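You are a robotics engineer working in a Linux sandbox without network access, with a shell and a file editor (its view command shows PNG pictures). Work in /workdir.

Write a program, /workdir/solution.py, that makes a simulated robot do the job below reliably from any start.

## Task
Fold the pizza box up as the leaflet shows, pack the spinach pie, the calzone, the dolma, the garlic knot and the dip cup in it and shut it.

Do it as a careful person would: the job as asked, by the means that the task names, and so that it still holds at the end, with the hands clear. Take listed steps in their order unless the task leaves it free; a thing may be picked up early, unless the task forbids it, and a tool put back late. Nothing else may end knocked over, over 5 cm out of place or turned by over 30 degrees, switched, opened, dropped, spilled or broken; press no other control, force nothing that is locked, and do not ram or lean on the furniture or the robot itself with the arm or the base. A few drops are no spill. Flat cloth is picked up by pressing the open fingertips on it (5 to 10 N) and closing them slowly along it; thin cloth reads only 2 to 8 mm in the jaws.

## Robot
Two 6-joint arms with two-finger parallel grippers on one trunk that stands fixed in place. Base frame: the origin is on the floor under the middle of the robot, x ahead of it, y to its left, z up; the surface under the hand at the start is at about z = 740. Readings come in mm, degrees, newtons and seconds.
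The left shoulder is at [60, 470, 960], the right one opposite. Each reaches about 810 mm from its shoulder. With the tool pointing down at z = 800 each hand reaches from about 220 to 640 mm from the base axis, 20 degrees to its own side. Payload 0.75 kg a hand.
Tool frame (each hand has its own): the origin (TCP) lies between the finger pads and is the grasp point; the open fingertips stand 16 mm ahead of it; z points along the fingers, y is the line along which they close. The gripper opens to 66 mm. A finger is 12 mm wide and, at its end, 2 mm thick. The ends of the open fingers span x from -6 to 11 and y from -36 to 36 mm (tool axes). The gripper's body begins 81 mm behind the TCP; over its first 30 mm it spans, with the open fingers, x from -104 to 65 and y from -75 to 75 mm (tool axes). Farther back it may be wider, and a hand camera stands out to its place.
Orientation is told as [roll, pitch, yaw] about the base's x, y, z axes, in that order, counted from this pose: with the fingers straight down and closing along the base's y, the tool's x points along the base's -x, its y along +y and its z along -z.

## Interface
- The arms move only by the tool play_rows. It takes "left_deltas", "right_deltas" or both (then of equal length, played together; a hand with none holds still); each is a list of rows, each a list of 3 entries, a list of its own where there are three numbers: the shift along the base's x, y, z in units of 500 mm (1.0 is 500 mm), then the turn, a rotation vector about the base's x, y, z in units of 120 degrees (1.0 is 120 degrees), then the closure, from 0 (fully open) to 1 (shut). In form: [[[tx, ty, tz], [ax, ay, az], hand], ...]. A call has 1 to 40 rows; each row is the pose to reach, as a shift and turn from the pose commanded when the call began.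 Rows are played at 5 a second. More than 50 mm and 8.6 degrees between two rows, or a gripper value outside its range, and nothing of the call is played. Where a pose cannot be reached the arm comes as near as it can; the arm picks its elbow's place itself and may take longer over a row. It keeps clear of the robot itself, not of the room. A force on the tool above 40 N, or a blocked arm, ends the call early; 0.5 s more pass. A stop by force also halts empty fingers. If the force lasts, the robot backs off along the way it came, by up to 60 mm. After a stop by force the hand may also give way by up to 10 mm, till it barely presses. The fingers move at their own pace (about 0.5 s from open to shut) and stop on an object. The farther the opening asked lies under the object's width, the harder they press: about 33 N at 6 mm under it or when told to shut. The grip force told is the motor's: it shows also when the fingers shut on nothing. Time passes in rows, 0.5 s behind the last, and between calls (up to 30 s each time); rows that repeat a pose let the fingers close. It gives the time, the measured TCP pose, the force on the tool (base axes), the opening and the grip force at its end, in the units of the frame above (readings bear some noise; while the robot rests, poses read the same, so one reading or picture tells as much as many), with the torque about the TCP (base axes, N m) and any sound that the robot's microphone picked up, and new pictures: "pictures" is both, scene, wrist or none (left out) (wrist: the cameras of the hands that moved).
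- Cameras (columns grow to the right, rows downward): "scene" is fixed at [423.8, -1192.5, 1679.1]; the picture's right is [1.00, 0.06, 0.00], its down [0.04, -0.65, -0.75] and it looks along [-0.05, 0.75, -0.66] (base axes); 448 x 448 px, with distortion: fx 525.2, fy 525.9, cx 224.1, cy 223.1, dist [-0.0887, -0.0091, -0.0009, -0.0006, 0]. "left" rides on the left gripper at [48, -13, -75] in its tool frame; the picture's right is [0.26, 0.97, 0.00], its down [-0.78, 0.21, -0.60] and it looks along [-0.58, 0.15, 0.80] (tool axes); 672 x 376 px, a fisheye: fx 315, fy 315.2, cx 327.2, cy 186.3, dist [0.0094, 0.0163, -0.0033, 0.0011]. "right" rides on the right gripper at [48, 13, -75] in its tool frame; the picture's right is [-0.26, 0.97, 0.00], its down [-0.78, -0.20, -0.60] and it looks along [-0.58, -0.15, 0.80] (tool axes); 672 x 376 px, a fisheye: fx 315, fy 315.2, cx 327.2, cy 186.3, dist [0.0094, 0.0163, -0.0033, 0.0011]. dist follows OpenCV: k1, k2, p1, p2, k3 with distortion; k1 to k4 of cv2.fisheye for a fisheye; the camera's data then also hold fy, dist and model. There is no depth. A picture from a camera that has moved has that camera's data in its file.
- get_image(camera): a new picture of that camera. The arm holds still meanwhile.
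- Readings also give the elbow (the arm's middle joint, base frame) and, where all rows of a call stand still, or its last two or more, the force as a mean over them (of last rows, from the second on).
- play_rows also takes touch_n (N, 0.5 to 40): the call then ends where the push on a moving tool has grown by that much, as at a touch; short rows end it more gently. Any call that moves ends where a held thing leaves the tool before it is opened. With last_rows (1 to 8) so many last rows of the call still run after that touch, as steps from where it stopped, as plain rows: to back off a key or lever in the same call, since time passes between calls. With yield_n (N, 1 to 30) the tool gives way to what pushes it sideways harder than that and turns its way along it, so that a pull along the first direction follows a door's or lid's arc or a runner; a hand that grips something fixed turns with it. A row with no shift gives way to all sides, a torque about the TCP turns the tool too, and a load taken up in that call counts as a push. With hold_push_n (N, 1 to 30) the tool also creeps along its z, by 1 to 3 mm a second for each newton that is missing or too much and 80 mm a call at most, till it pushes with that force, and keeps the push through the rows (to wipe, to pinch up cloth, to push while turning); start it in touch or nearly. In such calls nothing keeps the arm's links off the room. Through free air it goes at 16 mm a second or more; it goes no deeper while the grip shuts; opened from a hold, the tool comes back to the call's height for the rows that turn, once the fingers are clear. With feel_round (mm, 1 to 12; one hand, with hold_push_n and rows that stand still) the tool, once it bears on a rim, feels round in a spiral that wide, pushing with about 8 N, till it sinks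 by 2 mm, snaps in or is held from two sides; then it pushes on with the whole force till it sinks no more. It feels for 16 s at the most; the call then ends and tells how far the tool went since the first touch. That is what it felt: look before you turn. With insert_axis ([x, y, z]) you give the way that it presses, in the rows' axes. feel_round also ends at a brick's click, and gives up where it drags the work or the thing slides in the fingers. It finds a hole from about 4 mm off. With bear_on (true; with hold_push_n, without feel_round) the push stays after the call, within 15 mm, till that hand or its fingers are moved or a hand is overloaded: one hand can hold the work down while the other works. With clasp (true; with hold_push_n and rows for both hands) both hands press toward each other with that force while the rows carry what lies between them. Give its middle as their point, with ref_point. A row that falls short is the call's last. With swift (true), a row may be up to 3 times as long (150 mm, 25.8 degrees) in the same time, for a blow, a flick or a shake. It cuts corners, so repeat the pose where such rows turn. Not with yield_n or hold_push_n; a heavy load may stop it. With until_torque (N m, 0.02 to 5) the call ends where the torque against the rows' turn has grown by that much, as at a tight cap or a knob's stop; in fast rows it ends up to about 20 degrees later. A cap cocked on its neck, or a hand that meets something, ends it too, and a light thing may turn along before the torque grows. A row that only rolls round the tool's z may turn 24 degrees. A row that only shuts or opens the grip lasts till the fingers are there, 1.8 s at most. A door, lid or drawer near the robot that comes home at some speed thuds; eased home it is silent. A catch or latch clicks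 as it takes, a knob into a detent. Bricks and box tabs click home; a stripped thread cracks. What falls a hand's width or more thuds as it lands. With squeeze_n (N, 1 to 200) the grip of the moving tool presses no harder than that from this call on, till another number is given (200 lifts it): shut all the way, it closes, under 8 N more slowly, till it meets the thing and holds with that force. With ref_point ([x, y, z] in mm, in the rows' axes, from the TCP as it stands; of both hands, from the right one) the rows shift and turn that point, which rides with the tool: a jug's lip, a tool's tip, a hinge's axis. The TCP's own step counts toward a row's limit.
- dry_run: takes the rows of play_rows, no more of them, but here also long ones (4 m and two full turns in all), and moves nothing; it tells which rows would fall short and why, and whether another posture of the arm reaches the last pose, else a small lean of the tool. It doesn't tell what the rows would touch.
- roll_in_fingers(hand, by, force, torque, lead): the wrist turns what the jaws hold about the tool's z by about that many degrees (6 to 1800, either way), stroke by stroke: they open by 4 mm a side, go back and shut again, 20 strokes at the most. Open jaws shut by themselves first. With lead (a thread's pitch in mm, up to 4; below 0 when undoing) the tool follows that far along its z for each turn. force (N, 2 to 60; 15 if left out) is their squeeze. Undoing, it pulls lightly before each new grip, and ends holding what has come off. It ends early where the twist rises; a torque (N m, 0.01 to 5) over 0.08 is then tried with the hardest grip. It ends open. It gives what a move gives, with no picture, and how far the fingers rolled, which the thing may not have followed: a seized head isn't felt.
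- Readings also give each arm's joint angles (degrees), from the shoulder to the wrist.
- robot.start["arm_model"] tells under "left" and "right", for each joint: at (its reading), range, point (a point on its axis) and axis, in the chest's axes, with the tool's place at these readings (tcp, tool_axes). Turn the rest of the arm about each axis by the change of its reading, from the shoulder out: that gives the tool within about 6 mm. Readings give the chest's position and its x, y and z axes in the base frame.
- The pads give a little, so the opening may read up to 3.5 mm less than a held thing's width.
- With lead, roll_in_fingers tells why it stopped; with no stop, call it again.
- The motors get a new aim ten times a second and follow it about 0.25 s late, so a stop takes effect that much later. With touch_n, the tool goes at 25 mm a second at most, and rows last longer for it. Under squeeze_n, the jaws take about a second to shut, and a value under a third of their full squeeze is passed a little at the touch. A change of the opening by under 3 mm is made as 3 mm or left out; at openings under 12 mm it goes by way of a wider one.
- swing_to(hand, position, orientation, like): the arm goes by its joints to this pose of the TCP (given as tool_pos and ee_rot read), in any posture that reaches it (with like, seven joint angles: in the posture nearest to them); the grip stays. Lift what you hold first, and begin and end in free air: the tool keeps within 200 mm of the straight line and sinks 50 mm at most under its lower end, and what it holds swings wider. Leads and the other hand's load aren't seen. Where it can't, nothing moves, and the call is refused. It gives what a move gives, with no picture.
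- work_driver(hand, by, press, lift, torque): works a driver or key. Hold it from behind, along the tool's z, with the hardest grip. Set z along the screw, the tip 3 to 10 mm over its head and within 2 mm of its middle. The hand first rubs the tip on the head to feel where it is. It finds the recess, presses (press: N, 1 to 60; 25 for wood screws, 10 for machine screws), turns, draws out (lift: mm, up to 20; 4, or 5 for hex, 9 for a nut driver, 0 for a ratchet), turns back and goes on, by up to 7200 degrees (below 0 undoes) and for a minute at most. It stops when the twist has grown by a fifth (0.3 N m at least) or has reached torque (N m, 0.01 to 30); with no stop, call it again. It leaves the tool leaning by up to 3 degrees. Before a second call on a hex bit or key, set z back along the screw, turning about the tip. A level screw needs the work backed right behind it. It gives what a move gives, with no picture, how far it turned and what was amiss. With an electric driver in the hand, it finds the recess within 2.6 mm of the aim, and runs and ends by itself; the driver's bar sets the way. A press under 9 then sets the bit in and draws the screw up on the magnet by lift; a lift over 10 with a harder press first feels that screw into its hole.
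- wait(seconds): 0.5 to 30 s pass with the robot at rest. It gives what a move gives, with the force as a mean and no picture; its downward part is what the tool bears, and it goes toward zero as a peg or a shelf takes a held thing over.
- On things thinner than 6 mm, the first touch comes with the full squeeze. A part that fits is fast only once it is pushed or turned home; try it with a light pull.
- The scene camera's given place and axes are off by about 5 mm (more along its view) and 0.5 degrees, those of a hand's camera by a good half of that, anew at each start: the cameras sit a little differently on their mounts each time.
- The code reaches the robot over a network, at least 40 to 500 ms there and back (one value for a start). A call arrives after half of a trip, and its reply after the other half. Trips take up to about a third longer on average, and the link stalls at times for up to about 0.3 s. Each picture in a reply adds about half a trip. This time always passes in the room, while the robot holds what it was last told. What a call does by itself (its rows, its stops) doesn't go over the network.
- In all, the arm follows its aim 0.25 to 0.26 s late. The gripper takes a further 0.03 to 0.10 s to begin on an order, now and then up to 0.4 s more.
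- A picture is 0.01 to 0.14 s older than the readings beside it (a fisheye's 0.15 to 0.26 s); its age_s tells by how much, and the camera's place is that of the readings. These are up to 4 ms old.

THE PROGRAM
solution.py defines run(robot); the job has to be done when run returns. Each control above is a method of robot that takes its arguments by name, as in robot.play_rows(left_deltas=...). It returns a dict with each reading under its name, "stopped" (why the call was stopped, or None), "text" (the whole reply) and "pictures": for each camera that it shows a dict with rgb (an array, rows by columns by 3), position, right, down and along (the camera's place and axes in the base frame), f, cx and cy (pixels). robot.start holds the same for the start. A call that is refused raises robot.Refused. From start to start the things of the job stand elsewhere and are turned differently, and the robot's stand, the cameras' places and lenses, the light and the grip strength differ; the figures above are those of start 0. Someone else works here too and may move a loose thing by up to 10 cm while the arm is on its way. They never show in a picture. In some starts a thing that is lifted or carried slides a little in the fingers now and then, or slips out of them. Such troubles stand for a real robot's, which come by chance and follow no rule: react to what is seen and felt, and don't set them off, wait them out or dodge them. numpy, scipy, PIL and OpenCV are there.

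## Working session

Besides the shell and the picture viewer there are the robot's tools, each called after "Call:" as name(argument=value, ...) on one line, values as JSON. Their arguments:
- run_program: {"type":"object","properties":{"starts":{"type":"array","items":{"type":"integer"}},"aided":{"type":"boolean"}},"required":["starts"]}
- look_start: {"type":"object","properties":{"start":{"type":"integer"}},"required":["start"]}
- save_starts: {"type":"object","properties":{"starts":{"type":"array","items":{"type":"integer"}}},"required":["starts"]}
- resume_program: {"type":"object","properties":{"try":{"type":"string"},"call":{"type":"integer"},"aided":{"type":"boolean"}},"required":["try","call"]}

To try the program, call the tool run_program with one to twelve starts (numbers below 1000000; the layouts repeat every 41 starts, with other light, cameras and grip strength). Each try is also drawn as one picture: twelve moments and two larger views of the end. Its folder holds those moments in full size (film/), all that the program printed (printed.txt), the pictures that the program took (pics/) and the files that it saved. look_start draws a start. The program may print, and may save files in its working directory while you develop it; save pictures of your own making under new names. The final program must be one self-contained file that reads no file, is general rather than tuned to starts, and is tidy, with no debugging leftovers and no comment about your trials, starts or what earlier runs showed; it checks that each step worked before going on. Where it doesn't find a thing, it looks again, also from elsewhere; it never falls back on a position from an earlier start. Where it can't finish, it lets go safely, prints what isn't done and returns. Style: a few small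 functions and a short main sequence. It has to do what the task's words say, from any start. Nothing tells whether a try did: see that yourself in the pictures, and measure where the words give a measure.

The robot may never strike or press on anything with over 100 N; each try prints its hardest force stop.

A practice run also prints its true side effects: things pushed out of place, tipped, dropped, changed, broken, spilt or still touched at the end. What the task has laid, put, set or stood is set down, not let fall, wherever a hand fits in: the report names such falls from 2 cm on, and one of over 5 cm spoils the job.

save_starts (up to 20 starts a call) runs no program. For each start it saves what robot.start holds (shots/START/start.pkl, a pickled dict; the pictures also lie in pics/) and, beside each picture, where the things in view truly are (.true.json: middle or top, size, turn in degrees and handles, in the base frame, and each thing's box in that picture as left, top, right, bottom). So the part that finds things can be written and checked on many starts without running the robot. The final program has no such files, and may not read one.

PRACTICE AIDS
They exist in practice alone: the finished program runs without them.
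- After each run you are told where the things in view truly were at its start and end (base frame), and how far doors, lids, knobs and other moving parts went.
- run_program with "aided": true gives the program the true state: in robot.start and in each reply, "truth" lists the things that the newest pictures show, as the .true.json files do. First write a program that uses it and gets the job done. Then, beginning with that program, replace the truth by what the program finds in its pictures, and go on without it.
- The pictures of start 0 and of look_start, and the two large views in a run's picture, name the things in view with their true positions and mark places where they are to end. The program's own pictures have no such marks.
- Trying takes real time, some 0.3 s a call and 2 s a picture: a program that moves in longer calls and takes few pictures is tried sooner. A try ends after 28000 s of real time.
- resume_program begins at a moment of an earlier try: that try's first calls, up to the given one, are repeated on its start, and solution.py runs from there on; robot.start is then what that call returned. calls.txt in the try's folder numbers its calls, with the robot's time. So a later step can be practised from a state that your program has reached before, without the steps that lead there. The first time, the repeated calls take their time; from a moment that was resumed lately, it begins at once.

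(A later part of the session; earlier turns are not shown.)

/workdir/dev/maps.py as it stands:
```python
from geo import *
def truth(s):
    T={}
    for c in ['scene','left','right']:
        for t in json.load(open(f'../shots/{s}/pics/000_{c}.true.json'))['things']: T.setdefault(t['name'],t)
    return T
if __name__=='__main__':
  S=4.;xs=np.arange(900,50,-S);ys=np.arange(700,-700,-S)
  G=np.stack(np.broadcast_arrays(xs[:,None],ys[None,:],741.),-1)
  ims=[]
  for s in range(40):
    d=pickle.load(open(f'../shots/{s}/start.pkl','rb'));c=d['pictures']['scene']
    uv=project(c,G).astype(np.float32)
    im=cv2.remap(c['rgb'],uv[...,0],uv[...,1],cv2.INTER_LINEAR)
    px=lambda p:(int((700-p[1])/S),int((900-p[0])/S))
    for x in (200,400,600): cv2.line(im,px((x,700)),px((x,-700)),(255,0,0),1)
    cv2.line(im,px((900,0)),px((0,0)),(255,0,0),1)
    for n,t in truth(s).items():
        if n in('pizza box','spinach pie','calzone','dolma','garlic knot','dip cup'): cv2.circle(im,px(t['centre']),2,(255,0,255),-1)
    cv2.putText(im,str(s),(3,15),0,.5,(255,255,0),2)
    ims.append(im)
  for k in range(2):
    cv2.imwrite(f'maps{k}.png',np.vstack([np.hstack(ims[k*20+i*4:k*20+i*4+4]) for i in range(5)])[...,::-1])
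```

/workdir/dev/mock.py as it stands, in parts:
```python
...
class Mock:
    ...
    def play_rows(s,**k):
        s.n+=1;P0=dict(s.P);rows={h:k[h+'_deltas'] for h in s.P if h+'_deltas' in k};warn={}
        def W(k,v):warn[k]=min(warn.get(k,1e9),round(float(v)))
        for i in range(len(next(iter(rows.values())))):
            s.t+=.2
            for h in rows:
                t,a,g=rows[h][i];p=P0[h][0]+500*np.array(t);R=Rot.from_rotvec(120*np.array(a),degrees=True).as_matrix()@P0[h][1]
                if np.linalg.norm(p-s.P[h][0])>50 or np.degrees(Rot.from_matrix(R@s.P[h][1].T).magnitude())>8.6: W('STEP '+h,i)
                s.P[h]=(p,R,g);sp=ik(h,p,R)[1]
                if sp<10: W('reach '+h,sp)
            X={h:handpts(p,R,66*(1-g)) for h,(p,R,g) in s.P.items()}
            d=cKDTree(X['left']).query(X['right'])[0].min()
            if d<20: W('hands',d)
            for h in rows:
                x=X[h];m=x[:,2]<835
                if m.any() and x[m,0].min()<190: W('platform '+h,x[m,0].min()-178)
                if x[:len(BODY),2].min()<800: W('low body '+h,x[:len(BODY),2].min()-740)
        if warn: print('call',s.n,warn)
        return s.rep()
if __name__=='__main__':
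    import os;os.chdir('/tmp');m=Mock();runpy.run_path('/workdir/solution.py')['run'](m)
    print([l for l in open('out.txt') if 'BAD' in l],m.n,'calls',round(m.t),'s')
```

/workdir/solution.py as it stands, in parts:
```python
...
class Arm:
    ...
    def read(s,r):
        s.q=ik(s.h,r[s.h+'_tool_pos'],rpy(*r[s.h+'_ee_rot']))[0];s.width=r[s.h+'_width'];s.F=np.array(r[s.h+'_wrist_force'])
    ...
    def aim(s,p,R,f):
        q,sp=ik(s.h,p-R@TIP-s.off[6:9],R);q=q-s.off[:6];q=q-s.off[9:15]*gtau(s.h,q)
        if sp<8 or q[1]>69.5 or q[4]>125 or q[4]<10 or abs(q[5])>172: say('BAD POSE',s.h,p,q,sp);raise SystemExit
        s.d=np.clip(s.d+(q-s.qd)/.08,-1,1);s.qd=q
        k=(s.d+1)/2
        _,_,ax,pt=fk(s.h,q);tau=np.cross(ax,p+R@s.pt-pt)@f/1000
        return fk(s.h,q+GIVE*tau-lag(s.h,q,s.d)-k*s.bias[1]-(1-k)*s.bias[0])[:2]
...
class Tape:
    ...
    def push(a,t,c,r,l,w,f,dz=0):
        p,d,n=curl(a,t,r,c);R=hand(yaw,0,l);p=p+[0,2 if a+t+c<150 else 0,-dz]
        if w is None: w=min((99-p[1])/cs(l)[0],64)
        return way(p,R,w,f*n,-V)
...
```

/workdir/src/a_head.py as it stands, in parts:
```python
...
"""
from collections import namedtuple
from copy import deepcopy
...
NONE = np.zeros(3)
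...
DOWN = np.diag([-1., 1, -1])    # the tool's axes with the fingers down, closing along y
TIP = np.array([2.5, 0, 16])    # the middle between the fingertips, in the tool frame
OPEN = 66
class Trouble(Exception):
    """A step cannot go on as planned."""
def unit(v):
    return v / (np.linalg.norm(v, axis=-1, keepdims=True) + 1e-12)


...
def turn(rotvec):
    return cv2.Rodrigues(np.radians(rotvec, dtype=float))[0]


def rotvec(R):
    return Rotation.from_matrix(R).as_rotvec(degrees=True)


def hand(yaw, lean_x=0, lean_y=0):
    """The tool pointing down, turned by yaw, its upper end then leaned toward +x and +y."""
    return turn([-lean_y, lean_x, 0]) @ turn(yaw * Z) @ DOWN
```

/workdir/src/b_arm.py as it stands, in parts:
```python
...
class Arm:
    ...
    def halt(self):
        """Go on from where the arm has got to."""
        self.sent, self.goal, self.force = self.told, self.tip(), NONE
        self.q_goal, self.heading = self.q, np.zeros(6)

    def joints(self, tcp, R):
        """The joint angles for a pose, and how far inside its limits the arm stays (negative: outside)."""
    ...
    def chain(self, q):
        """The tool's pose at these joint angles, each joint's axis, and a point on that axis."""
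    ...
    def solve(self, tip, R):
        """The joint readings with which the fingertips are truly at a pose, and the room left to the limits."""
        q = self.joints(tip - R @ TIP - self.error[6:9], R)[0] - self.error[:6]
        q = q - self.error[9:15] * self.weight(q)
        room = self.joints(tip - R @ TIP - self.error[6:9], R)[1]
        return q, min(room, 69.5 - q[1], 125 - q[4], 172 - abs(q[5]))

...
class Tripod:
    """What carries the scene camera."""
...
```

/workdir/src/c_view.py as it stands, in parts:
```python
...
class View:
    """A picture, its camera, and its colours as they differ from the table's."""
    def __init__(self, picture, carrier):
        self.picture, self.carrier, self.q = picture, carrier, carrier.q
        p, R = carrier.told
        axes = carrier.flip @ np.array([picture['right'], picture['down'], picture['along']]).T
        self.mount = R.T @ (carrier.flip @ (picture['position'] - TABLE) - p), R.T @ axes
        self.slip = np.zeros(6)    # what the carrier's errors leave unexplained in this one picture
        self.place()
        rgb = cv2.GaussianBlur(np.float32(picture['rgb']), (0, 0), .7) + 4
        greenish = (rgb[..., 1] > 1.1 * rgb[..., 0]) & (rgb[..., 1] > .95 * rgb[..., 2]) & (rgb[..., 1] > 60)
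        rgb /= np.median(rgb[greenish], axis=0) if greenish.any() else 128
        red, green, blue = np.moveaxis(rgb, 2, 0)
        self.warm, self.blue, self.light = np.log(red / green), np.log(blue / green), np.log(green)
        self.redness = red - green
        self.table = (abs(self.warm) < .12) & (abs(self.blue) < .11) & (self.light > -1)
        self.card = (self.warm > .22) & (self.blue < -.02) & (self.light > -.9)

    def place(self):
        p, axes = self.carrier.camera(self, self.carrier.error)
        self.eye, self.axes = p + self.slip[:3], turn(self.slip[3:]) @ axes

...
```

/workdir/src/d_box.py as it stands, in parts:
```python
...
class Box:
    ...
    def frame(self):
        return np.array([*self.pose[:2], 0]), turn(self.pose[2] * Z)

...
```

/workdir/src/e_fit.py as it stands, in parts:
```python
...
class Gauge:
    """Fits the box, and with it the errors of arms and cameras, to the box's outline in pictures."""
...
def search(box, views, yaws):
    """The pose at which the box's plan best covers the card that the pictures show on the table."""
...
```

```bash
cd /workdir/dev; python - <<'EOF'
import pickle,glob,re
seen=set()
for f in sorted(glob.glob('../runs/0[2-5]*/tape.pkl'))[::3]:
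    t=pickle.load(open(f,'rb'))
    for i,(n,r) in enumerate(t):
        s=r.get('stopped')
        k=re.sub(r'[-\d.]+','#',s or '')
        if s and k not in seen: seen.add(k);print(f[8:11],i,s)
t=pickle.load(open('../runs/056_start0/tape.pkl','rb'))
print(t[20][1]['text'][:1500]);print(t[20][1].keys())
print([(i,r['stopped'][:60]) for i,(n,r) in enumerate(t) if r.get('stopped')], t[-1][1]['time'])
EOF
grep -h -A4 'left the tool' ../runs/056_start0/out.txt | cut -c1-150 | head -40; ls -l --time-style=full-iso ../runs | tail -12
```

```text
time: 45.9
left_tool_pos: [477.7, 106.2, 759.7]
left_ee_rot: [-9.3, -10.2, -96.1]
left_wrist_force: [-1.3, 2.3, 10.1]
left_wrist_torque: [0.12, -0.14, 0.03]
left_width: 60.5
left_gripper_force: 0.0
left_joint angles: [36.3, 57.8, 0.0, 54.9, 14.2, 70.9, -65.8]
left_elbow: [289.9, 300.8, 1069.9]
right_tool_pos: [322.6, 35.5, 761.1]
right_ee_rot: [6.1, -29.3, 82.2]
right_wrist_force: [-2.6, -3.6, 27.4]
right_wrist_torque: [0.04, 0.23, 0.26]
right_width: 66.0
right_gripper_force: 0.0
right_joint angles: [56.4, 46.0, 0.0, 83.7, 36.2, 31.3, -55.6]
right_elbow: [202.0, -256.0, 1126.0]
left joints allow a turn about the tool's z of: [110.0, -240.0]
chest position: [-0.5, -0.1, 960.1]
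chest axes: [[1.0, 0.0, 0.0004], [0.0, 1.0, 0.0001], [-0.0004, -0.0001, 1.0]]
dict_keys(['stopped', 'text', 'time', 'left_tool_pos', 'left_ee_rot', 'left_wrist_force', 'left_wrist_torque', 'left_width', 'left_gripper_force', 'left_joint angles', 'left_elbow', 'right_tool_pos', 'right_ee_rot', 'right_wrist_force', 'right_wrist_torque', 'right_width', 'right_gripper_force', 'right_joint angles', 'right_elbow', "left joints allow a turn about the tool's z of", 'chest position', 'chest axes', 'truth', 'pictures'])
drwxr-xr-x 4 agent agent 4096 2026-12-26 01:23:13.184606995 +0000 045_start0
drwxr-xr-x 4 agent agent 4096 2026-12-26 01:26:25.536598356 +0000 046_start0
drwxr-xr-x 4 agent agent 4096 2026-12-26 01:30:46.740586626 +0000 047_start0
drwxr-xr-x 4 agent agent 4096 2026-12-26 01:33:15.164579961 +0000 048_start0
drwxr-xr-x 4 agent agent 4096 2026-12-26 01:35:48.884573057 +0000 049_start0
drwxr-xr-x 4 agent agent 4096 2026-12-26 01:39:30.052563125 +0000 050_start0
drwxr-xr-x 4 agent agent 4096 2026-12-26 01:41:39.520557310 +0000 051_start0
drwxr-xr-x 4 agent agent 4096 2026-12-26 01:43:15.020553022 +0000 052_start0
drwxr-xr-x 4 agent agent 4096 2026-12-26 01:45:50.996546017 +0000 053_start0
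drwxr-xr-x 4 agent agent 4096 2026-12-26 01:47:58.636540285 +0000 054_start0
drwxr-xr-x 4 agent agent 4096 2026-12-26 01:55:26.836520157 +0000 055_start0
drwxr-xr-x 4 agent agent 4096 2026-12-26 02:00:28.736506599 +0000 056_start0Traceback (most recent call last):
  File "<stdin>", line 11, in <module>
KeyError: 'time'
```

```bash
cd /workdir/dev; grep -h -E -A3 'left the|force|block' ../runs/*/out.txt | cut -c1-220 | awk '!s[$0]++' | head -40; python - <<'EOF'
from maps import *
import json
rows=[]
for s in range(40):
    T=truth(s)
    for n,t in T.items():
        if 'leaf' in n:
            c=np.array(t['centre']);a=np.radians(t['yaw']);sz=t['size']
            P=[c[:2]+np.array([[np.cos(a),-np.sin(a)],[np.sin(a),np.cos(a)]])@[i*sz[0]/2,j*sz[1]/2] for i in(-1,1) for j in(-1,1)]
            P=sorted(P,key=lambda p:p[0])[:2];print(s,*[p.round().astype(int) for p in P],end=' | ')
print([n for n in truth(0)])
EOF
```

```text
67 l [-0 76 53.] e [0 0 0.] F [1 1 3.] w 39.6 stopped in row 7 (left hand): the force on the tool passed its limit at 40 N (the readings are from after the stop); the commanded pose is now the mea
  (396, 61, 741, 178, 0) fw=96 iw=22 lfe=121 ls=77 rfe=122 wt=51
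68 l [ 0 88 18.] e [ 8.8 -18.4 37.5] F [-11 5 32.] w 16.1 
  (403, 55, 741, 177, 0) fw=96 iw=17 lfe=130 rfe=131 rs=77 wt=58
--
[] ['stopped', 'text', 'time', 'left_tool_pos', 'left_ee_rot', 'left_wrist_force', 'left_mean force', 'left_wrist_torque', 'left_width', 'left_gripper_force', 'left_joint angles', 'left_elbow', 'right_tool_pos', 'right_e
72 l [ 0 93 15.] e [ 0.2 0.1 -0.4] F [-3 4 1.] w 32.9 
  (415, 49, 741, 176, 0) iw=11 lfe=-1 ls=80 rfe=9 rs=70 wt=-2
73 l [ 0 93 90.] e [-0.4 0.2 1.7] F [ 0 -1 -3.] w 32.9 
69 l [ 3 72 60.] e [0 0 0.] F [ 2 -0 3.] w 46.0 stopped in row 6 (left hand): the force on the tool passed its limit at 40 N (the readings are from after the stop); the commanded pose is now the mea
  (407, 80, 741, 178, 0) fw=93 iw=9 lbe=-13 lfe=106 rbe=-16 rfe=106 rs=80 wt=56
70 l [-0 82 24.] e [ 8.5 -9.3 30.8] F [-12 7 31.] w 35.2 
  (410, 76, 741, 177, 0) fw=92 iw=25 lbe=-13 lfe=106 rbe=-16 rfe=106 rs=82 wt=55
72 l [11 83 50.] e [0 0 0.] F [ 0 -1 4.] w 16.3 stopped in row 6 (left hand): the force on the tool passed its limit at 40 N (the readings are from after the stop); the commanded pose is now the mea
  (411, 74, 741, 177, 0) fw=88 iw=79 lbe=-13 ls=85 rbe=-16 rfe=90 rs=85 wt=40
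[]
73 l [ 0 93 15.] e [ 3.9 -5.1 9.5] F [ 2 -1 4.] w 33.6 
73 l [ 1 87 20.] e [0 0 0.] F [ 2 -2 2.] w 21.4 stopped in row 4 (left hand): the held thing left the tool; the commanded pose is now the measured one
  (410, 80, 741, 177, 0) fw=89 iw=102 lbe=-14 ls=87 rbe=-18 rfe=90 rs=87 wt=57
74 l [ 0 93 15.] e [ 2.5 -2.1 6.4] F [-4 2 -0.] w 8.1 
  (411, 79, 742, 177, 1) bw=1 fw=90 iw=119 lbe=-14 ls=88 rbe=-18 rfe=90 rs=88 wt=60
69 l [ 1 86 32.] e [0 0 0.] F [ 2 -1 4.] w 26.9 stopped in row 4 (left hand): the held thing left the tool; the commanded pose is now the measured one
  (410, 78, 741, 177, 0) fw=88 iw=36 lbe=-15 ls=90 rbe=-17 rfe=90 rs=90 wt=97
70 l [ 5 94 32.] e [0 0 0.] F [-0 -1 3.] w 19.6 stopped in row 4 (left hand): the held thing left the tool; the commanded pose is now the measured one
  (415, 85, 741, 177, 0) fw=88 iw=51 lbe=-15 ls=90 rbe=-17 rfe=90 rs=90 wt=97
71 l [ 0 93 16.] e [ 7.1 1.7 15.7] F [-9 9 23.] w 15.6 
  (416, 83, 741, 177, 0) fw=89 iw=63 lbe=-15 ls=90 rbe=-17 rfe=90 rs=90 wt=97
68 l [ 2 73 61.] e [0 0 0.] F [ 2 -0 2.] w 48.5 stopped in row 6 (left hand): the force on the tool passed its limit at 40 N (the readings are from after the stop); the commanded pose is now the mea
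  (410, 79, 741, 177, 0) fw=90 iw=10 lbe=-16 lfe=90 rbe=-14 rfe=93 rs=86 wt=57
69 l [-0 90 10.] e [ 1.9 -6.6 9.5] F [-4 1 4.] w 0.0 
  (411, 97, 741, 177, 0) fw=88 iw=51 lbe=-16 ls=90 rbe=-14 rfe=90 rs=90 wt=97
49 l [-99 138 43.] e [0 0 0.] F [-0 1 -0.] w 33.8 stopped in row 5 (left hand): the force on the tool passed its limit at 51 N (the readings are from after the stop); the commanded pose is now the mea
50 l [-97 134 33.] e [ 3.7 -2.4 4.4] F [-2 4 1.] w 3.5 
51 l [-70 59 33.] e [ 1.9 -4.6 5.9] F [-0 0 -1.] w 0.0 
  (409, 79, 741, 177, 0) lbe=-45 ls=84 rbe=-41 rfe=-33 rs=82
79 l [-2 97 4.] e [0 0 0.] F [ 1 -1 0.] w 17.2 stopped in row 2 (left hand): the force on the tool passed its limit at 40 N (the readings are from after the stop); the commanded pose is now the mea
  (404, 43, 741, 178, 0) iw=1 lfe=-42 ls=84 rbe=-41 rfe=-33 rs=83
80 l [-0 93 90.] e [ 4 -5.2 6.7] F [ 1 -0 -3.] w 33.1 
  (404, 43, 741, 178, 0) iw=1 lbe=-45 lfe=-42 ls=84 rbe=-41 rs=83
79 l [-8 90 3.] e [0 0 0.] F [-2 -0 0.] w 38.2 stopped in row 2 (left hand): the force on the tool passed its limit at 46 N (the readings are from after the stop); the commanded pose is now the mea
16 [528 127] [ 594 -288] | ['pizza box', 'spinach pie', 'pizza box inside', 'calzone', 'dolma', 'garlic knot', 'dip cup', 'pizza box right front ear', 'pizza box front wall', 'pizza box wall top', 'pizza box inner wall', 'pizza box right side', 'pizza box left front ear', 'pizza box left side', 'pizza box right back ear', 'pizza box back wall']
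```

```bash
cd /workdir/src; df -h /workdir | tail -1
cat > f_move.py <<'EOF'
# ---------------------------------------------------------------- motion

# A waypoint: the fingertips' place, the tool's axes, the opening (None: as it is) and the force to push with.
Way = namedtuple('Way', 'tip R opening force', defaults=(None, NONE))


def by_finger(point, R, side, opening, force=NONE):
    """The waypoint that puts the inner tip of one finger, the one toward `side`, on a point."""
    corner = [np.clip(-100 * R[2, 0], -6, 6), np.sign(R[:, 1] @ side) * opening / 2, 0]
    return Way(point - R @ corner, R, opening, force)


def between(start, end, count):
    """`count` even steps from one pose to another."""
    twist = rotvec(end[1] @ start[1].T)
    return [(start[0] + (end[0] - start[0]) * k, turn(twist * k) @ start[1]) for k in np.arange(1, count + 1) / count]


def steps_needed(start, end, mm, degrees):
    return int(max(np.linalg.norm(end[0] - start[0]) / mm, np.linalg.norm(rotvec(end[1] @ start[1].T)) / degrees) + .9999)


class Hands:
    """Moves the arms by waypoints given in one frame."""

    def __init__(self, robot, arms, frame=(NONE, np.eye(3))):
        self.robot, self.arms, (self.origin, self.axes) = robot, arms, frame

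    def outward(self, tip, R):
        return self.origin + self.axes @ tip, self.axes @ R

    def inward(self, tip, R):
        return self.axes.T @ (tip - self.origin), self.axes.T @ R

    def goal(self, arm):
        return Way(*self.inward(*arm.goal), None, self.axes.T @ arm.force)

    def miss(self, arm):
        """How far the fingertips are from where they were sent."""
        return self.axes.T @ (arm.tip()[0] - arm.goal[0])

    def note(self, reply):
        for arm in self.arms:
            arm.read(reply)
        return reply

    def wait(self, seconds):
        self.note(self.robot.wait(seconds=seconds))

    def play(self, rows, **options):
        """Play rows of (TCP, axes, opening) for each arm, in as many calls as it takes."""
        heard = ''
        while True:
            fine = {arm: [] for arm in rows}
            for row in zip(*rows.values()):
                last = [done[-1] if done else arm.sent for arm, done in fine.items()]
                count = max(1, *(steps_needed(a, b, 48, 8.4) for a, b in zip(last, row)))
                for done, a, b in zip(fine.values(), last, row):
                    done += [(*pose, b[2]) for pose in between(a, b, count)]
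            total = len(next(iter(fine.values())))
            played, call = min(total, 40), dict(options, **({'pictures': 'none'} if total > 40 else {}))
            for arm, done in fine.items():
                call[arm.name + '_deltas'] = [
                    [(arm.flip @ (p - arm.sent[0]) / 500).tolist(),
                     (rotvec(arm.flip @ R @ arm.sent[1].T @ arm.flip) / 120).tolist(), float(1 - opening / OPEN)]
                    for p, R, opening in done[:played]]
                arm.sent = done[played - 1][:2]
            reply = self.note(self.robot.play_rows(**call))
            heard += reply.get('heard') or ''
            if reply['stopped'] and 'left the tool' in reply['stopped']:
                played = min(int(re.search(r'row (\d+)', reply['stopped'])[1]), total - 1)
                for arm in rows:
                    arm.sent = arm.told
            elif reply['stopped']:
                for arm in rows:
                    arm.halt()
                raise Trouble(reply['stopped'])
            if played == total:
                return dict(reply, heard=heard)
            rows = {arm: done[played:] for arm, done in fine.items()}

    def move_both(self, plans, step=25, twist=6, hold=0, **options):
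        """Take each arm through its waypoints, in rows of at most `step` mm and `twist` degrees."""
        rows = {arm: [] for arm in plans}
        for ways in zip(*plans.values()):
            ends = [(*self.outward(way.tip, way.R), self.axes @ way.force) for way in ways]
            count = max(max(steps_needed(arm.goal, end, step, twist), int(np.linalg.norm(end[2] - arm.force) / 3 + .999), 1)
                        for arm, end in zip(plans, ends))
            for arm, way, end in zip(plans, ways, ends):
                if way.opening is not None:
                    arm.opening = np.clip(way.opening, 0, OPEN)
                forces = np.linspace(arm.force, end[2], count + 1)[1:]
                rows[arm] += [(*arm.aim(*pose, f), arm.opening) for pose, f in zip(between(arm.goal, end, count), forces)]
                arm.goal, arm.force = end[:2], end[2]
        return self.play({arm: done + done[-1:] * hold for arm, done in rows.items()}, **options)

    def move(self, arm, *ways, **options):
        return self.move_both({arm: ways}, **options)

    def move_against(self, arm, holder, *ways, **options):
        """Move one arm while the other, which holds the box down, takes up a share of its push."""
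        grip = self.goal(holder)
        holds = [grip._replace(force=grip.force * Z - .55 * way.force * (X + Y)) for way in ways]
        return self.move_both({arm: ways, holder: holds}, **options)

    def leaned(self, arm, tip, R):
        """R, leaned toward the arm's shoulder as far as the reach asks."""
        p, Q = self.outward(tip, R)
        axis = unit(np.cross(Z, arm.shoulder - p))
        for angle in range(50):
            if arm.solve(p, turn(angle * axis) @ Q)[1] > 2:
                return self.axes.T @ turn(angle * axis) @ Q
        return R

    def travel(self, arm, way, height=85, **options):
        """Ease off, rise to `height`, swing over by the joints and come down at a waypoint."""
        here, ways = self.goal(arm), []
        if arm.force.any():
            ways += [Way(here.tip + rise * Z, here.R) for rise in (0, 2, 6, 12)]
        start, end = (np.r_[tip[:2], max(tip[2], height)] for tip in (here.tip, way.tip))
        poses = [(start, self.leaned(arm, start, here.R)), (end, self.leaned(arm, end, way.R))]
        if here.tip[2] < height - 12:
            ways.append(Way(*poses[0]))
        first, last = (arm.joints(p - R @ TIP, R)[0] for p, R in (self.outward(*pose) for pose in poses))
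        count = int(max(abs(last - first).max() / 6, np.linalg.norm(end - start) / 35)) + 1
        for q, level in np.c_[np.linspace(first, last, count + 1), np.linspace(start, end, count + 1)[:, 2]][1:, None]:
            pass
        return self.move(arm, *ways, way, step=35, twist=7.5, **options)
EOF
python - <<'EOF'
s=open('f_move.py').read()
a=s.index("        for q, level in np.c_");b=s.index("        return self.move(arm, *ways, way")
s=s[:a]+'''        for k in np.arange(1, count + 1) / count:
            p, R = arm.chain(first + (last - first) * k)[:2]
            tip, R = self.inward(p + R @ TIP, R)
            tip[2] = start[2] + (end[2] - start[2]) * k
            ways.append(Way(tip, self.leaned(arm, tip, R), way.opening))
'''+s[b:]+'''
    def press(self, arm, x, y, R, force, opening=0):
        """Set the fingertips on the card and bear on it."""
        self.travel(arm, Way([x, y, 20], R, opening))
        self.move(arm, Way([x, y, 9], R), Way([x, y, 4], R, None, -force * Z), step=5, hold=2)


'''
open('f_move.py','w').write(s)
s=open('a_head.py').read().replace('from collections','import re\nfrom collections');open('a_head.py','w').write(s)
EOF
cat > g_job.py <<'EOF'
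# ---------------------------------------------------------------- looking

# Poses from which the left hand looks, as (x, y, z, yaw, lean toward x, lean toward y); the right mirrors them.
SURVEY = ((340, 170, 240, 0, 25, 0), (420, 200, 220, -150, -15, 0), (400, 330, 220, -90, 0, -15),
          (380, 300, 220, 70, 0, 15), (330, 420, 240, 0, 25, 0))    # over the table
CLOSE = ((-60, 200, 90, 0, -10, 25), (20, 140, 110, 30, -30, 10), (0, 110, 100, 90, 0, 25), (0, 50, 120, -90, 0, 35),
         (40, 170, 110, -160, 10, 10), (90, 200, 100, -90, 10, 15), (-80, 210, 100, -60, -20, 10))    # about the blank's middle
LOOKOUT = (0, 250, 170, -90, 0, -10)    # about the blank's middle, too
MIDDLE = -80 * Y    # the blank's middle in the box frame


class Job:
    """The robot and what it knows."""

    def __init__(self, robot, reply, mirror):
        self.robot, self.mirror = robot, mirror
        self.arms = self.front, self.rear = Arm(1, mirror, reply), Arm(-1, mirror, reply)
        self.scene = Tripod(mirror)
        self.gauge, self.box = Gauge([*self.arms, self.scene]), Box()

    @property
    def table(self):
        return Hands(self.robot, self.arms)

    @property
    def hands(self):
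        return Hands(self.robot, self.arms, self.box.frame())

    def photograph(self, hands, arm, pose, about=NONE):
        x, y, z, yaw, lean_x, lean_y = pose
        tip = about + [x, arm.side * y, z]
        R = hands.leaned(arm, tip, hand(arm.side * yaw, lean_x, arm.side * lean_y))
        self.reply = hands.travel(arm, Way(tip, R, OPEN), hold=2, pictures='wrist')
        return View(self.reply['pictures'][arm.name], arm)

    def overview(self):
        return View(self.robot.get_image(camera='scene')['pictures']['scene'], self.scene)
EOF
cd ../dev
cat > wrap.py <<'EOF'

# ================================================================ DEV WRAPPER
import pickle, sys, types, time, traceback
np.set_printoptions(suppress=True, precision=1, linewidth=200)
OUT = []
def say(*a): OUT.append(' '.join(str(x) for x in a).replace('. ', ' ').replace('  ', ' ').replace('  ', ' '))
_sol = sys.modules['sol'] = types.ModuleType('sol')
for _n, _c in list(globals().items()):
    if isinstance(_c, type) and _c.__module__ == Trouble.__module__ and _c is not Trouble: _c.__module__ = 'sol'; setattr(_sol, _n, _c)
def _pack(p): return dict(p, rgb=cv2.imencode('.png', p['rgb'])[1])
def _unpack(p): return dict(p, rgb=cv2.imdecode(p['rgb'], 1))
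def _vget(v): return dict(picture=_pack(v.picture), carrier=v.carrier, q=v.q, mount=v.mount, slip=v.slip, eye=v.eye, axes=v.axes)
def _vset(v, d): v.__dict__.update(d); v.picture = _unpack(v.picture); v.classify()
View.__getstate__ = _vget; View.__setstate__ = _vset
class Tape:
    def __init__(s, robot, n=0): s.r = robot; s.start = robot.start; s.n = n; s.t = []; s.Refused = robot.Refused; s.truth = {}; s.see(robot.start)
    def see(s, r):
        s.fresh = {t['name']: t for t in r.get('truth', [])}; s.truth.update(s.fresh)
    def __reduce__(s): return (list, ())
    def __getattr__(s, n):
        def f(**k):
            r = getattr(s.r, n)(**k); s.n += 1; s.see(r)
            s.t.append((s.n, n, {a: b for a, b in r.items() if a != 'pictures'}))
            if r.get('stopped'): say(s.n, 'STOP', r['stopped'][:110])
            for l in r['text'].split('\n'):
                if 'out of reach' in l or 'short' in l: say(s.n, 'SHORT', l[:200])
            return r
        return f
EOF
python - <<'EOF'
s=open('../src/c_view.py').read()
s=s.replace("""        self.place()
        rgb = cv2.GaussianBlur(np.float32(picture['rgb'])""","""        self.place()
        self.classify()

    def classify(self):
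        rgb = cv2.GaussianBlur(np.float32(self.picture['rgb'])""")
open('../src/c_view.py','w').write(s)
EOF
cat > m.py <<'EOF'
def run(robot):
    t=Tape(robot);job=Job(t,t.start,1);V=[]
    for arm in job.arms: job.photograph(job.table,arm,SURVEY[-1]) if 0 else job.table.travel(arm,Way([330,arm.side*420,240],hand(0,25,0),66))
    for arm in job.arms: V+=[job.photograph(job.table,arm,p) for p in SURVEY]
    V.append(job.overview())
    job.box=Box(395,135,0);W=[]
    for arm in job.arms: W+=[job.photograph(job.hands,arm,p,MIDDLE+40*Z) for p in CLOSE+(LOOKOUT,)]
    pickle.dump((job,V,W,list(t.truth.values())),open('views.pkl','wb'));print('\n'.join(OUT))
EOF
cat > mk.sh <<'EOF'
#!/bin/sh
cd /workdir; cat src/[a-y]_*.py dev/wrap.py ${1:-dev/m.py} > solution.py
EOF
cat > mock2.py <<'EOF'
from core import *
from scipy.spatial import cKDTree
def boxpts(x,y,z,s=10):
    g=np.stack(np.meshgrid(*[np.linspace(a,b,max(2,int(abs(b-a)/s)+1)) for a,b in(x,y,z)]),-1).reshape(-1,3)
    return g[((g==g.min(0))|(g==g.max(0))).any(1)]
BODY=np.vstack([boxpts((-28,28),(-75,75),(-111,-81)),boxpts((-104,70),(-30,30),(-125,-81)),boxpts((40,70),(-30,30),(-81,-65)),boxpts((-30,30),(-30,30),(-200,-111))])
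def handpts(p,R,w):
    f=[[x*(1+k/60)+2.5,s*(w/2+y*min(2+k*.47,22)),16-k] for k in range(0,97,6) for x in(-6,0,6) for y in(0,1) for s in(1,-1)]
    return p+np.vstack([BODY,f])@R.T
def rpy(r): return Rotation.from_euler('xyz',r,degrees=True).as_matrix()@DOWN
class Mock:
    class Refused(Exception): pass
    def __init__(s,k=0,quiet=False):
        s.st=st=pickle.load(open(f'/workdir/shots/{k}/start.pkl','rb'));s.tag='';s.quiet=quiet
        s.P={h:(np.array(st[h+'_tool_pos']),rpy(st[h+'_ee_rot']),0) for h in('left','right')};s.n=0;s.t=0;s.start=s.rep()
    def rep(s):
        r={'stopped':None,'text':'','pictures':s.st['pictures'],'time':s.t,'heard':'click'}
        for h,(p,R,g) in s.P.items(): r.update({h+'_tool_pos':p,h+'_ee_rot':Rotation.from_matrix(R@DOWN).as_euler('xyz',degrees=True),h+'_width':66*(1-g) if g<1 else 2.3,h+'_wrist_force':[0,0,0]})
        return r
    def wait(s,seconds): s.n+=1;s.t+=seconds;return s.rep()
    def get_image(s,camera): s.n+=1;return s.rep()
    def play_rows(s,**k):
        s.n+=1;P0=dict(s.P);rows={h:k[h+'_deltas'] for h in s.P if h+'_deltas' in k};warn={};s.t+=.5
        def W(k,v):warn[k]=min(warn.get(k,1e9),round(float(v)))
        for i in range(len(next(iter(rows.values())))):
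            s.t+=.2
            for h in rows:
                t,a,g=rows[h][i];p=P0[h][0]+500*np.array(t);R=turn(120*np.array(a))@P0[h][1]
                if np.linalg.norm(p-s.P[h][0])>50 or np.linalg.norm(rotvec(R@s.P[h][1].T))>8.6 or not 0<=g<=1: W('STEP '+h,i)
                s.P[h]=(p,R,g)
            Xs={h:handpts(p,R,66*(1-g)) for h,(p,R,g) in s.P.items()}
            d=cKDTree(Xs['left']).query(Xs['right'],distance_upper_bound=50)[0].min()
            if d<20: W('hands',d)
            for h in rows:
                x=Xs[h];m=x[:,2]<835
                if m.any() and x[m,0].min()<188: W('platform '+h,x[m,0].min()-178)
                if x[:len(BODY),2].min()<795: W('low body '+h,x[:len(BODY),2].min()-740)
                m=(x[:,2]<1010)&(x[:,1]<135)&(x[:,1]>-430)
                if m.any() and (e:=(528+.36*(x[m,2]-740)-x[m,0]).min())<5: W('leaflet '+h,e)
        if warn and not s.quiet: print(s.tag,'call',s.n,warn)
        return s.rep()
if __name__=='__main__':
    import os,runpy;os.chdir('/tmp')
    for k in map(int,sys.argv[1:]):
        m=Mock(k);runpy.run_path('/workdir/solution.py')['run'](m);print(k,m.n,'calls',round(m.t),'s')
EOF
./mk.sh; python mock2.py 0 2; python - <<'EOF'
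from core import *
for k in range(40):
    st=pickle.load(open(f'/workdir/shots/{k}/start.pkl','rb'))
    print(k,*[(a.told[0].round().astype(int).tolist(),int(a.joints(*a.told)[1])) for a in(Arm(1,1,st),Arm(-1,1,st))],end=' | ')
EOF
```

```text
/dev/vda        252G  3.4G   78G   5% /

0 29 calls 116 s

2 29 calls 116 s
0 ([337, 101, 234], 41) ([316, -157, 331], 29) | 1 ([349, 229, 271], 42) ([393, -138, 234], 41) | 2 ([335, 110, 283], 34) ([368, -197, 291], 36) | 3 ([413, 353, 294], 38) ([345, -68, 237], 37) | 4 ([409, 251, 299], 35) ([334, -110, 241], 41) | 5 ([422, 314, 295], 37) ([346, -64, 248], 34) | 6 ([484, 348, 230], 45) ([350, -42, 282], 17) | 7 ([316, 158, 325], 30) ([328, -130, 245], 43) | 8 ([415, 378, 261], 44) ([350, -41, 290], 12) | 9 ([462, 358, 279], 38) ([348, -57, 261], 31) | 10 ([339, 99, 284], 32) ([327, -133, 316], 30) | 11 ([353, 223, 246], 46) ([272, -95, 334], 26) | 12 ([458, 287, 237], 44) ([332, -119, 303], 31) | 13 ([400, 309, 289], 39) ([286, -42, 329], 19) | 14 ([331, 124, 257], 40) ([418, -218, 237], 44) | 15 ([363, 206, 240], 46) ([274, -87, 318], 28) | 16 ([427, 317, 319], 32) ([349, -53, 291], 21) | 17 ([371, 189, 260], 41) ([347, -63, 273], 29) | 18 ([344, 75, 233], 38) ([463, -293, 252], 41) | 19 ([392, 428, 277], 43) ([401, -584, 194], 56) | 20 ([400, 305, 268], 42) ([278, -77, 300], 31) | 21 ([389, 226, 249], 44) ([280, -72, 206], 47) | 22 ([397, 126, 227], 40) ([385, -217, 232], 47) | 23 ([336, 248, 302], 38) ([341, -86, 272], 33) | 24 ([320, 149, 296], 35) ([399, -238, 253], 43) | 25 ([356, 218, 315], 33) ([348, -50, 230], 35) | 26 ([327, 133, 314], 30) ([266, -110, 324], 30) | 27 ([309, 173, 320], 32) ([324, -137, 250], 43) | 28 ([385, 302, 271], 43) ([287, -8, 204], 34) | 29 ([332, 118, 268], 37) ([469, -291, 238], 42) | 30 ([366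, 201, 250], 44) ([270, -102, 324], 29) | 31 ([357, 216, 314], 33) ([348, -59, 248], 33) | 32 ([391, 144, 233], 41) ([388, -152, 233], 42) | 33 ([359, 374, 313], 36) ([286, -27, 205], 38) | 34 ([331, 124, 304], 31) ([263, -119, 329], 29) | 35 ([374, 186, 265], 40) ([338, -100, 284], 32) | 36 ([369, 398, 230], 52) ([284, 45, 227], -1) | 37 ([378, 176, 260], 40) ([263, -119, 327], 30) | 38 ([346, 234, 295], 38) ([348, -57, 244], 34) | 39 ([438, 291, 277], 38) ([336, -107, 302], 30) | 
```

Call:
run_program(starts=[0,2,6,7,12,16,19,22,25,34,36,38], aided=true)

```text
start 0: the program ran to its end; ended at 131 s after 29 calls; force stops 0; side effects: none; picture: runs/057_start0/film.png
truly, at the start (base frame, mm): pizza box middle [398.0, -18.0, 741.0], turned 173.0 degrees; spinach pie middle [447.0, 289.0, 751.0], turned -113.0 degrees; pizza box inside top [398.0, -20.0, 743.0], turned 173.0 degrees; calzone middle [420.0, 380.0, 751.0], turned -29.0 degrees; dolma middle [316.0, -420.0, 750.0], turned 179.0 degrees; garlic knot middle [314.0, -585.0, 751.0], turned -111.0 degrees; dip cup middle [571.0, 173.0, 752.0], turned -172.0 degrees; pizza box right front ear middle [299.0, 118.0, 741.0], turned to -0.0 degrees (shut 90.0, open 0.0); pizza box front wall middle [414.0, 102.0, 741.0], turned to -0.0 degrees (shut 90.0, open 0.0); pizza box wall top middle [417.0, 130.0, 741.0], turned to -0.0 degrees (shut 90.0, open 0.0); pizza box inner wall middle [421.0, 157.0, 741.0], turned to 0.0 degrees (shut 90.0, open 0.0); pizza box right side middle [283.0, -3.0, 741.0], turned to 0.0 degrees (shut 90.0, open 0.0); pizza box left front ear middle [529.0, 88.0, 741.0], turned to -0.0 degrees (shut 90.0, open 0.0); pizza box left side middle [513.0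, -33.0, 741.0], turned to 0.0 degrees (shut 90.0, open 0.0); pizza box right back ear middle [267.0, -123.0, 741.0], turned to 0.0 degrees (shut 90.0, open 0.0); pizza box back wall middle [382.0, -138.0, 741.0], turned to -0.0 degrees (shut 90.0, open 0.0)
truly, at the end (base frame, mm): pizza box middle [398.0, -18.0, 741.0], turned 173.0 degrees; spinach pie middle [447.0, 289.0, 751.0], turned -113.0 degrees; pizza box inside top [398.0, -20.0, 743.0], turned 173.0 degrees; calzone middle [420.0, 380.0, 751.0], turned -29.0 degrees; dolma middle [316.0, -420.0, 750.0], turned 179.0 degrees; garlic knot middle [314.0, -585.0, 751.0], turned -111.0 degrees; dip cup middle [571.0, 173.0, 752.0], turned -172.0 degrees; pizza box back wall middle [382.0, -138.0, 741.0], turned to -0.0 degrees (shut 90.0, open 0.0); pizza box lid middle [367.0, -253.0, 741.0], turned to 0.0 degrees (shut 90.0, open 0.0); pizza box left back ear middle [497.0, -153.0, 741.0], turned to 0.0 degrees (shut 90.0, open 0.0); pizza box left lid wing middle [472.0, -270.0, 741.0], turned to 0.0 degrees (shut 90.0, open 0.0); pizza box right back ear middle [267.0, -123.0, 741.0], turned to 0.0 degrees (shut 90.0, open 0.0); pizza box inner wall middle [421.0, 157.0, 741.0], turned to 0.0 degrees (shut 90.0, open 0.0); pizza box right lid wing middle [262.0, -243.0, 741.0], turned to 0.0 degrees (shut 90.0, open 0.0); pizza box wall top middle [417.0, 130.0, 741.0], turned to -0.0 degrees (shut 90.0, open 0.0); pizza box left side middle [513.0, -33.0, 741.0], turned to 0.0 degrees (shut 90.0, open 0.0)
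truly, parts that move: pizza box right front ear turns from 90 (shut) to 0 (open) degrees: -0 at the start, -0 to -0 on the way, -0 at the end; pizza box front wall turns from 90 (shut) to 0 (open) degrees: -0 at the start, -0 to -0 on the way, -0 at the end; pizza box wall top turns from 90 (shut) to 0 (open) degrees: -0 at the start, -0 to -0 on the way, -0 at the end; pizza box inner wall turns from 90 (shut) to 0 (open) degrees: 0 at the start, 0 to 0 on the way, 0 at the end; pizza box right side turns from 90 (shut) to 0 (open) degrees: 0 at the start, 0 to 0 on the way, 0 at the end; pizza box left front ear turns from 90 (shut) to 0 (open) degrees: -0 at the start, -0 to -0 on the way, -0 at the end; pizza box left side turns from 90 (shut) to 0 (open) degrees: 0 at the start, 0 to 0 on the way, 0 at the end; pizza box right back ear turns from 90 (shut) to 0 (open) degrees: 0 at the start, 0 to 0 on the way, 0 at the end

start 2: the program ran to its end; ended at 131 s after 29 calls; force stops 0; side effects: none; picture: runs/057_start2/film.png
truly, at the start (base frame, mm): pizza box middle [424.0, -93.0, 741.0], turned 10.0 degrees; spinach pie middle [465.0, 349.0, 751.0], turned 19.0 degrees; pizza box inside top [424.0, -91.0, 743.0], turned 10.0 degrees; calzone middle [365.0, 438.0, 751.0], turned -133.0 degrees; dolma middle [399.0, -416.0, 750.0], turned 166.0 degrees; garlic knot middle [533.0, -368.0, 751.0], turned -11.0 degrees; dip cup middle [581.0, 284.0, 752.0], turned 60.0 degrees; pizza box left lid wing middle [278.0, 126.0, 741.0], turned to 0.0 degrees (shut 90.0, open 0.0); pizza box lid middle [383.0, 141.0, 741.0], turned to 0.0 degrees (shut 90.0, open 0.0); pizza box left front ear middle [331.0, -233.0, 741.0], turned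 to -0.0 degrees (shut 90.0, open 0.0); pizza box back wall middle [403.0, 27.0, 741.0], turned to -0.0 degrees (shut 90.0, open 0.0); pizza box left back ear middle [289.0, 6.0, 741.0], turned to 0.0 degrees (shut 90.0, open 0.0); pizza box front wall middle [445.0, -212.0, 741.0], turned to -0.0 degrees (shut 90.0, open 0.0); pizza box wall top middle [450.0, -240.0, 741.0], turned to -0.0 degrees (shut 90.0, open 0.0); pizza box left side middle [310.0, -113.0, 741.0], turned to 0.0 degrees (shut 90.0, open 0.0); pizza box inner wall middle [454.0, -267.0, 741.0], turned to 0.0 degrees (shut 90.0, open 0.0)
truly, at the end (base frame, mm): pizza box middle [424.0, -93.0, 741.0], turned 10.0 degrees; spinach pie middle [465.0, 349.0, 751.0], turned 19.0 degrees; pizza box inside top [424.0, -91.0, 743.0], turned 10.0 degrees; calzone middle [365.0, 438.0, 751.0], turned -133.0 degrees; dolma middle [399.0, -416.0, 750.0], turned 166.0 degrees; garlic knot middle [533.0, -368.0, 751.0], turned -11.0 degrees; dip cup middle [581.0, 284.0, 752.0], turned 60.0 degrees; pizza box front wall middle [445.0, -212.0, 741.0], turned to -0.0 degrees (shut 90.0, open 0.0); pizza box lid flap middle [364.0, 251.0, 741.0], turned to 0.0 degrees (shut 90.0, open 0.0); pizza box wall top middle [450.0, -240.0, 741.0], turned to -0.0 degrees (shut 90.0, open 0.0); pizza box left front ear middle [331.0, -233.0, 741.0], turned to -0.0 degrees (shut 90.0, open 0.0); pizza box inner wall middle [454.0, -267.0, 741.0], turned to 0.0 degrees (shut 90.0, open 0.0); pizza box left side middle [310.0, -113.0, 741.0], turned to 0.0 degrees (shut 90.0, open 0.0); pizza box lid middle [383.0, 141.0, 741.0], turned to 0.0 degrees (shut 90.0, open 0.0); pizza box right lid wing middle [487.0, 163.0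, 741.0], turned to 0.0 degrees (shut 90.0, open 0.0); pizza box right front ear middle [559.0, -193.0, 741.0], turned to -0.0 degrees (shut 90.0, open 0.0)
truly, parts that move: pizza box left lid wing turns from 90 (shut) to 0 (open) degrees: 0 at the start, 0 to 0 on the way, 0 at the end; pizza box lid turns from 90 (shut) to 0 (open) degrees: 0 at the start, 0 to 0 on the way, 0 at the end; pizza box left front ear turns from 90 (shut) to 0 (open) degrees: -0 at the start, -0 to -0 on the way, -0 at the end; pizza box back wall turns from 90 (shut) to 0 (open) degrees: -0 at the start, -0 to -0 on the way, -0 at the end; pizza box left back ear turns from 90 (shut) to 0 (open) degrees: 0 at the start, 0 to 0 on the way, 0 at the end; pizza box front wall turns from 90 (shut) to 0 (open) degrees: -0 at the start, -0 to -0 on the way, -0 at the end; pizza box wall top turns from 90 (shut) to 0 (open) degrees: -0 at the start, -0 to -0 on the way, -0 at the end; pizza box left side turns from 90 (shut) to 0 (open) degrees: 0 at the start, 0 to 0 on the way, 0 at the end

start 6: the program ran to its end; ended at 121 s after 29 calls; force stops 0; side effects: none; picture: runs/057_start6/film.png
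truly, at the start (base frame, mm): pizza box middle [360.0, 45.0, 741.0], turned -5.0 degrees; spinach pie middle [592.0, 396.0, 751.0], turned -105.0 degrees; pizza box inside top [360.0, 47.0, 743.0], turned -5.0 degrees; calzone middle [573.0, 222.0, 751.0], turned -27.0 degrees; dolma middle [286.0, -213.0, 750.0], turned 4.0 degrees; garlic knot middle [409.0, -245.0, 751.0], turned 5.0 degrees; dip cup middle [233.0, 489.0, 752.0], turned 110.0 degrees; pizza box right lid wing middle [486.0, 276.0, 741.0], turned to 0.0 degrees (shut 90.0, open 0.0); pizza box lid flap middle [388.0, 393.0, 741.0], turned to 0.0 degrees (shut 90.0, open 0.0); pizza box lid middle [379.0, 282.0, 741.0], turned to 0.0 degrees (shut 90.0, open 0.0); pizza box front wall middle [350.0, -76.0, 741.0], turned to -0.0 degrees (shut 90.0, open 0.0); pizza box wall top middle [348.0, -103.0, 741.0], turned to -0.0 degrees (shut 90.0, open 0.0); pizza box inner wall middle [346.0, -131.0, 741.0], turned to 0.0 degrees (shut 90.0, open 0.0); pizza box right back ear middle [486.0, 156.0, 741.0], turned to 0.0 degrees (shut 90.0, open 0.0); pizza box left front ear middle [235.0, -67.0, 741.0], turned to -0.0 degrees (shut 90.0, open 0.0); pizza box right front ear middle [466.0, -86.0, 741.0], turned to -0.0 degrees (shut 90.0, open 0.0)
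truly, at the end (base frame, mm): pizza box middle [360.0, 45.0, 741.0], turned -5.0 degrees; spinach pie middle [592.0, 396.0, 751.0], turned -105.0 degrees; pizza box inside top [360.0, 47.0, 743.0], turned -5.0 degrees; calzone middle [573.0, 222.0, 751.0], turned -27.0 degrees; dolma middle [286.0, -213.0, 750.0], turned 4.0 degrees; garlic knot middle [409.0, -245.0, 751.0], turned 5.0 degrees; dip cup middle [233.0, 489.0, 752.0], turned 110.0 degrees; pizza box lid middle [379.0, 282.0, 741.0], turned to 0.0 degrees (shut 90.0, open 0.0); pizza box inner wall middle [346.0, -131.0, 741.0], turned to 0.0 degrees (shut 90.0, open 0.0); pizza box right lid wing middle [486.0, 276.0, 741.0], turned to 0.0 degrees (shut 90.0, open 0.0); pizza box lid flap middle [388.0, 393.0, 741.0], turned to 0.0 degrees (shut 90.0, open 0.0); pizza box wall top middle [348.0, -103.0, 741.0], turned to -0.0 degrees (shut 90.0, open 0.0); pizza box left lid wing middle [274.0, 294.0, 741.0], turned to 0.0 degrees (shut 90.0, open 0.0); pizza box front wall middle [350.0, -76.0, 741.0], turned to -0.0 degrees (shut 90.0, open 0.0); pizza box right front ear middle [466.0, -86.0, 741.0], turned to -0.0 degrees (shut 90.0, open 0.0); pizza box back wall middle [370.0, 166.0, 741.0], turned to -0.0 degrees (shut 90.0, open 0.0)
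truly, parts that move: pizza box right lid wing turns from 90 (shut) to 0 (open) degrees: 0 at the start, 0 to 0 on the way, 0 at the end; pizza box lid flap turns from 90 (shut) to 0 (open) degrees: 0 at the start, 0 to 0 on the way, 0 at the end; pizza box lid turns from 90 (shut) to 0 (open) degrees: 0 at the start, 0 to 0 on the way, 0 at the end; pizza box front wall turns from 90 (shut) to 0 (open) degrees: -0 at the start, -0 to -0 on the way, -0 at the end; pizza box wall top turns from 90 (shut) to 0 (open) degrees: -0 at the start, -0 to -0 on the way, -0 at the end; pizza box inner wall turns from 90 (shut) to 0 (open) degrees: 0 at the start, 0 to 0 on the way, 0 at the end; pizza box right back ear turns from 90 (shut) to 0 (open) degrees: 0 at the start, 0 to 0 on the way, 0 at the end; pizza box left front ear turns from 90 (shut) to 0 (open) degrees: -0 at the start, -0 to -0 on the way, -0 at the end

start 7: the program ran to its end; ended at 129 s after 29 calls; force stops 0; side effects: none; picture: runs/057_start7/film.png
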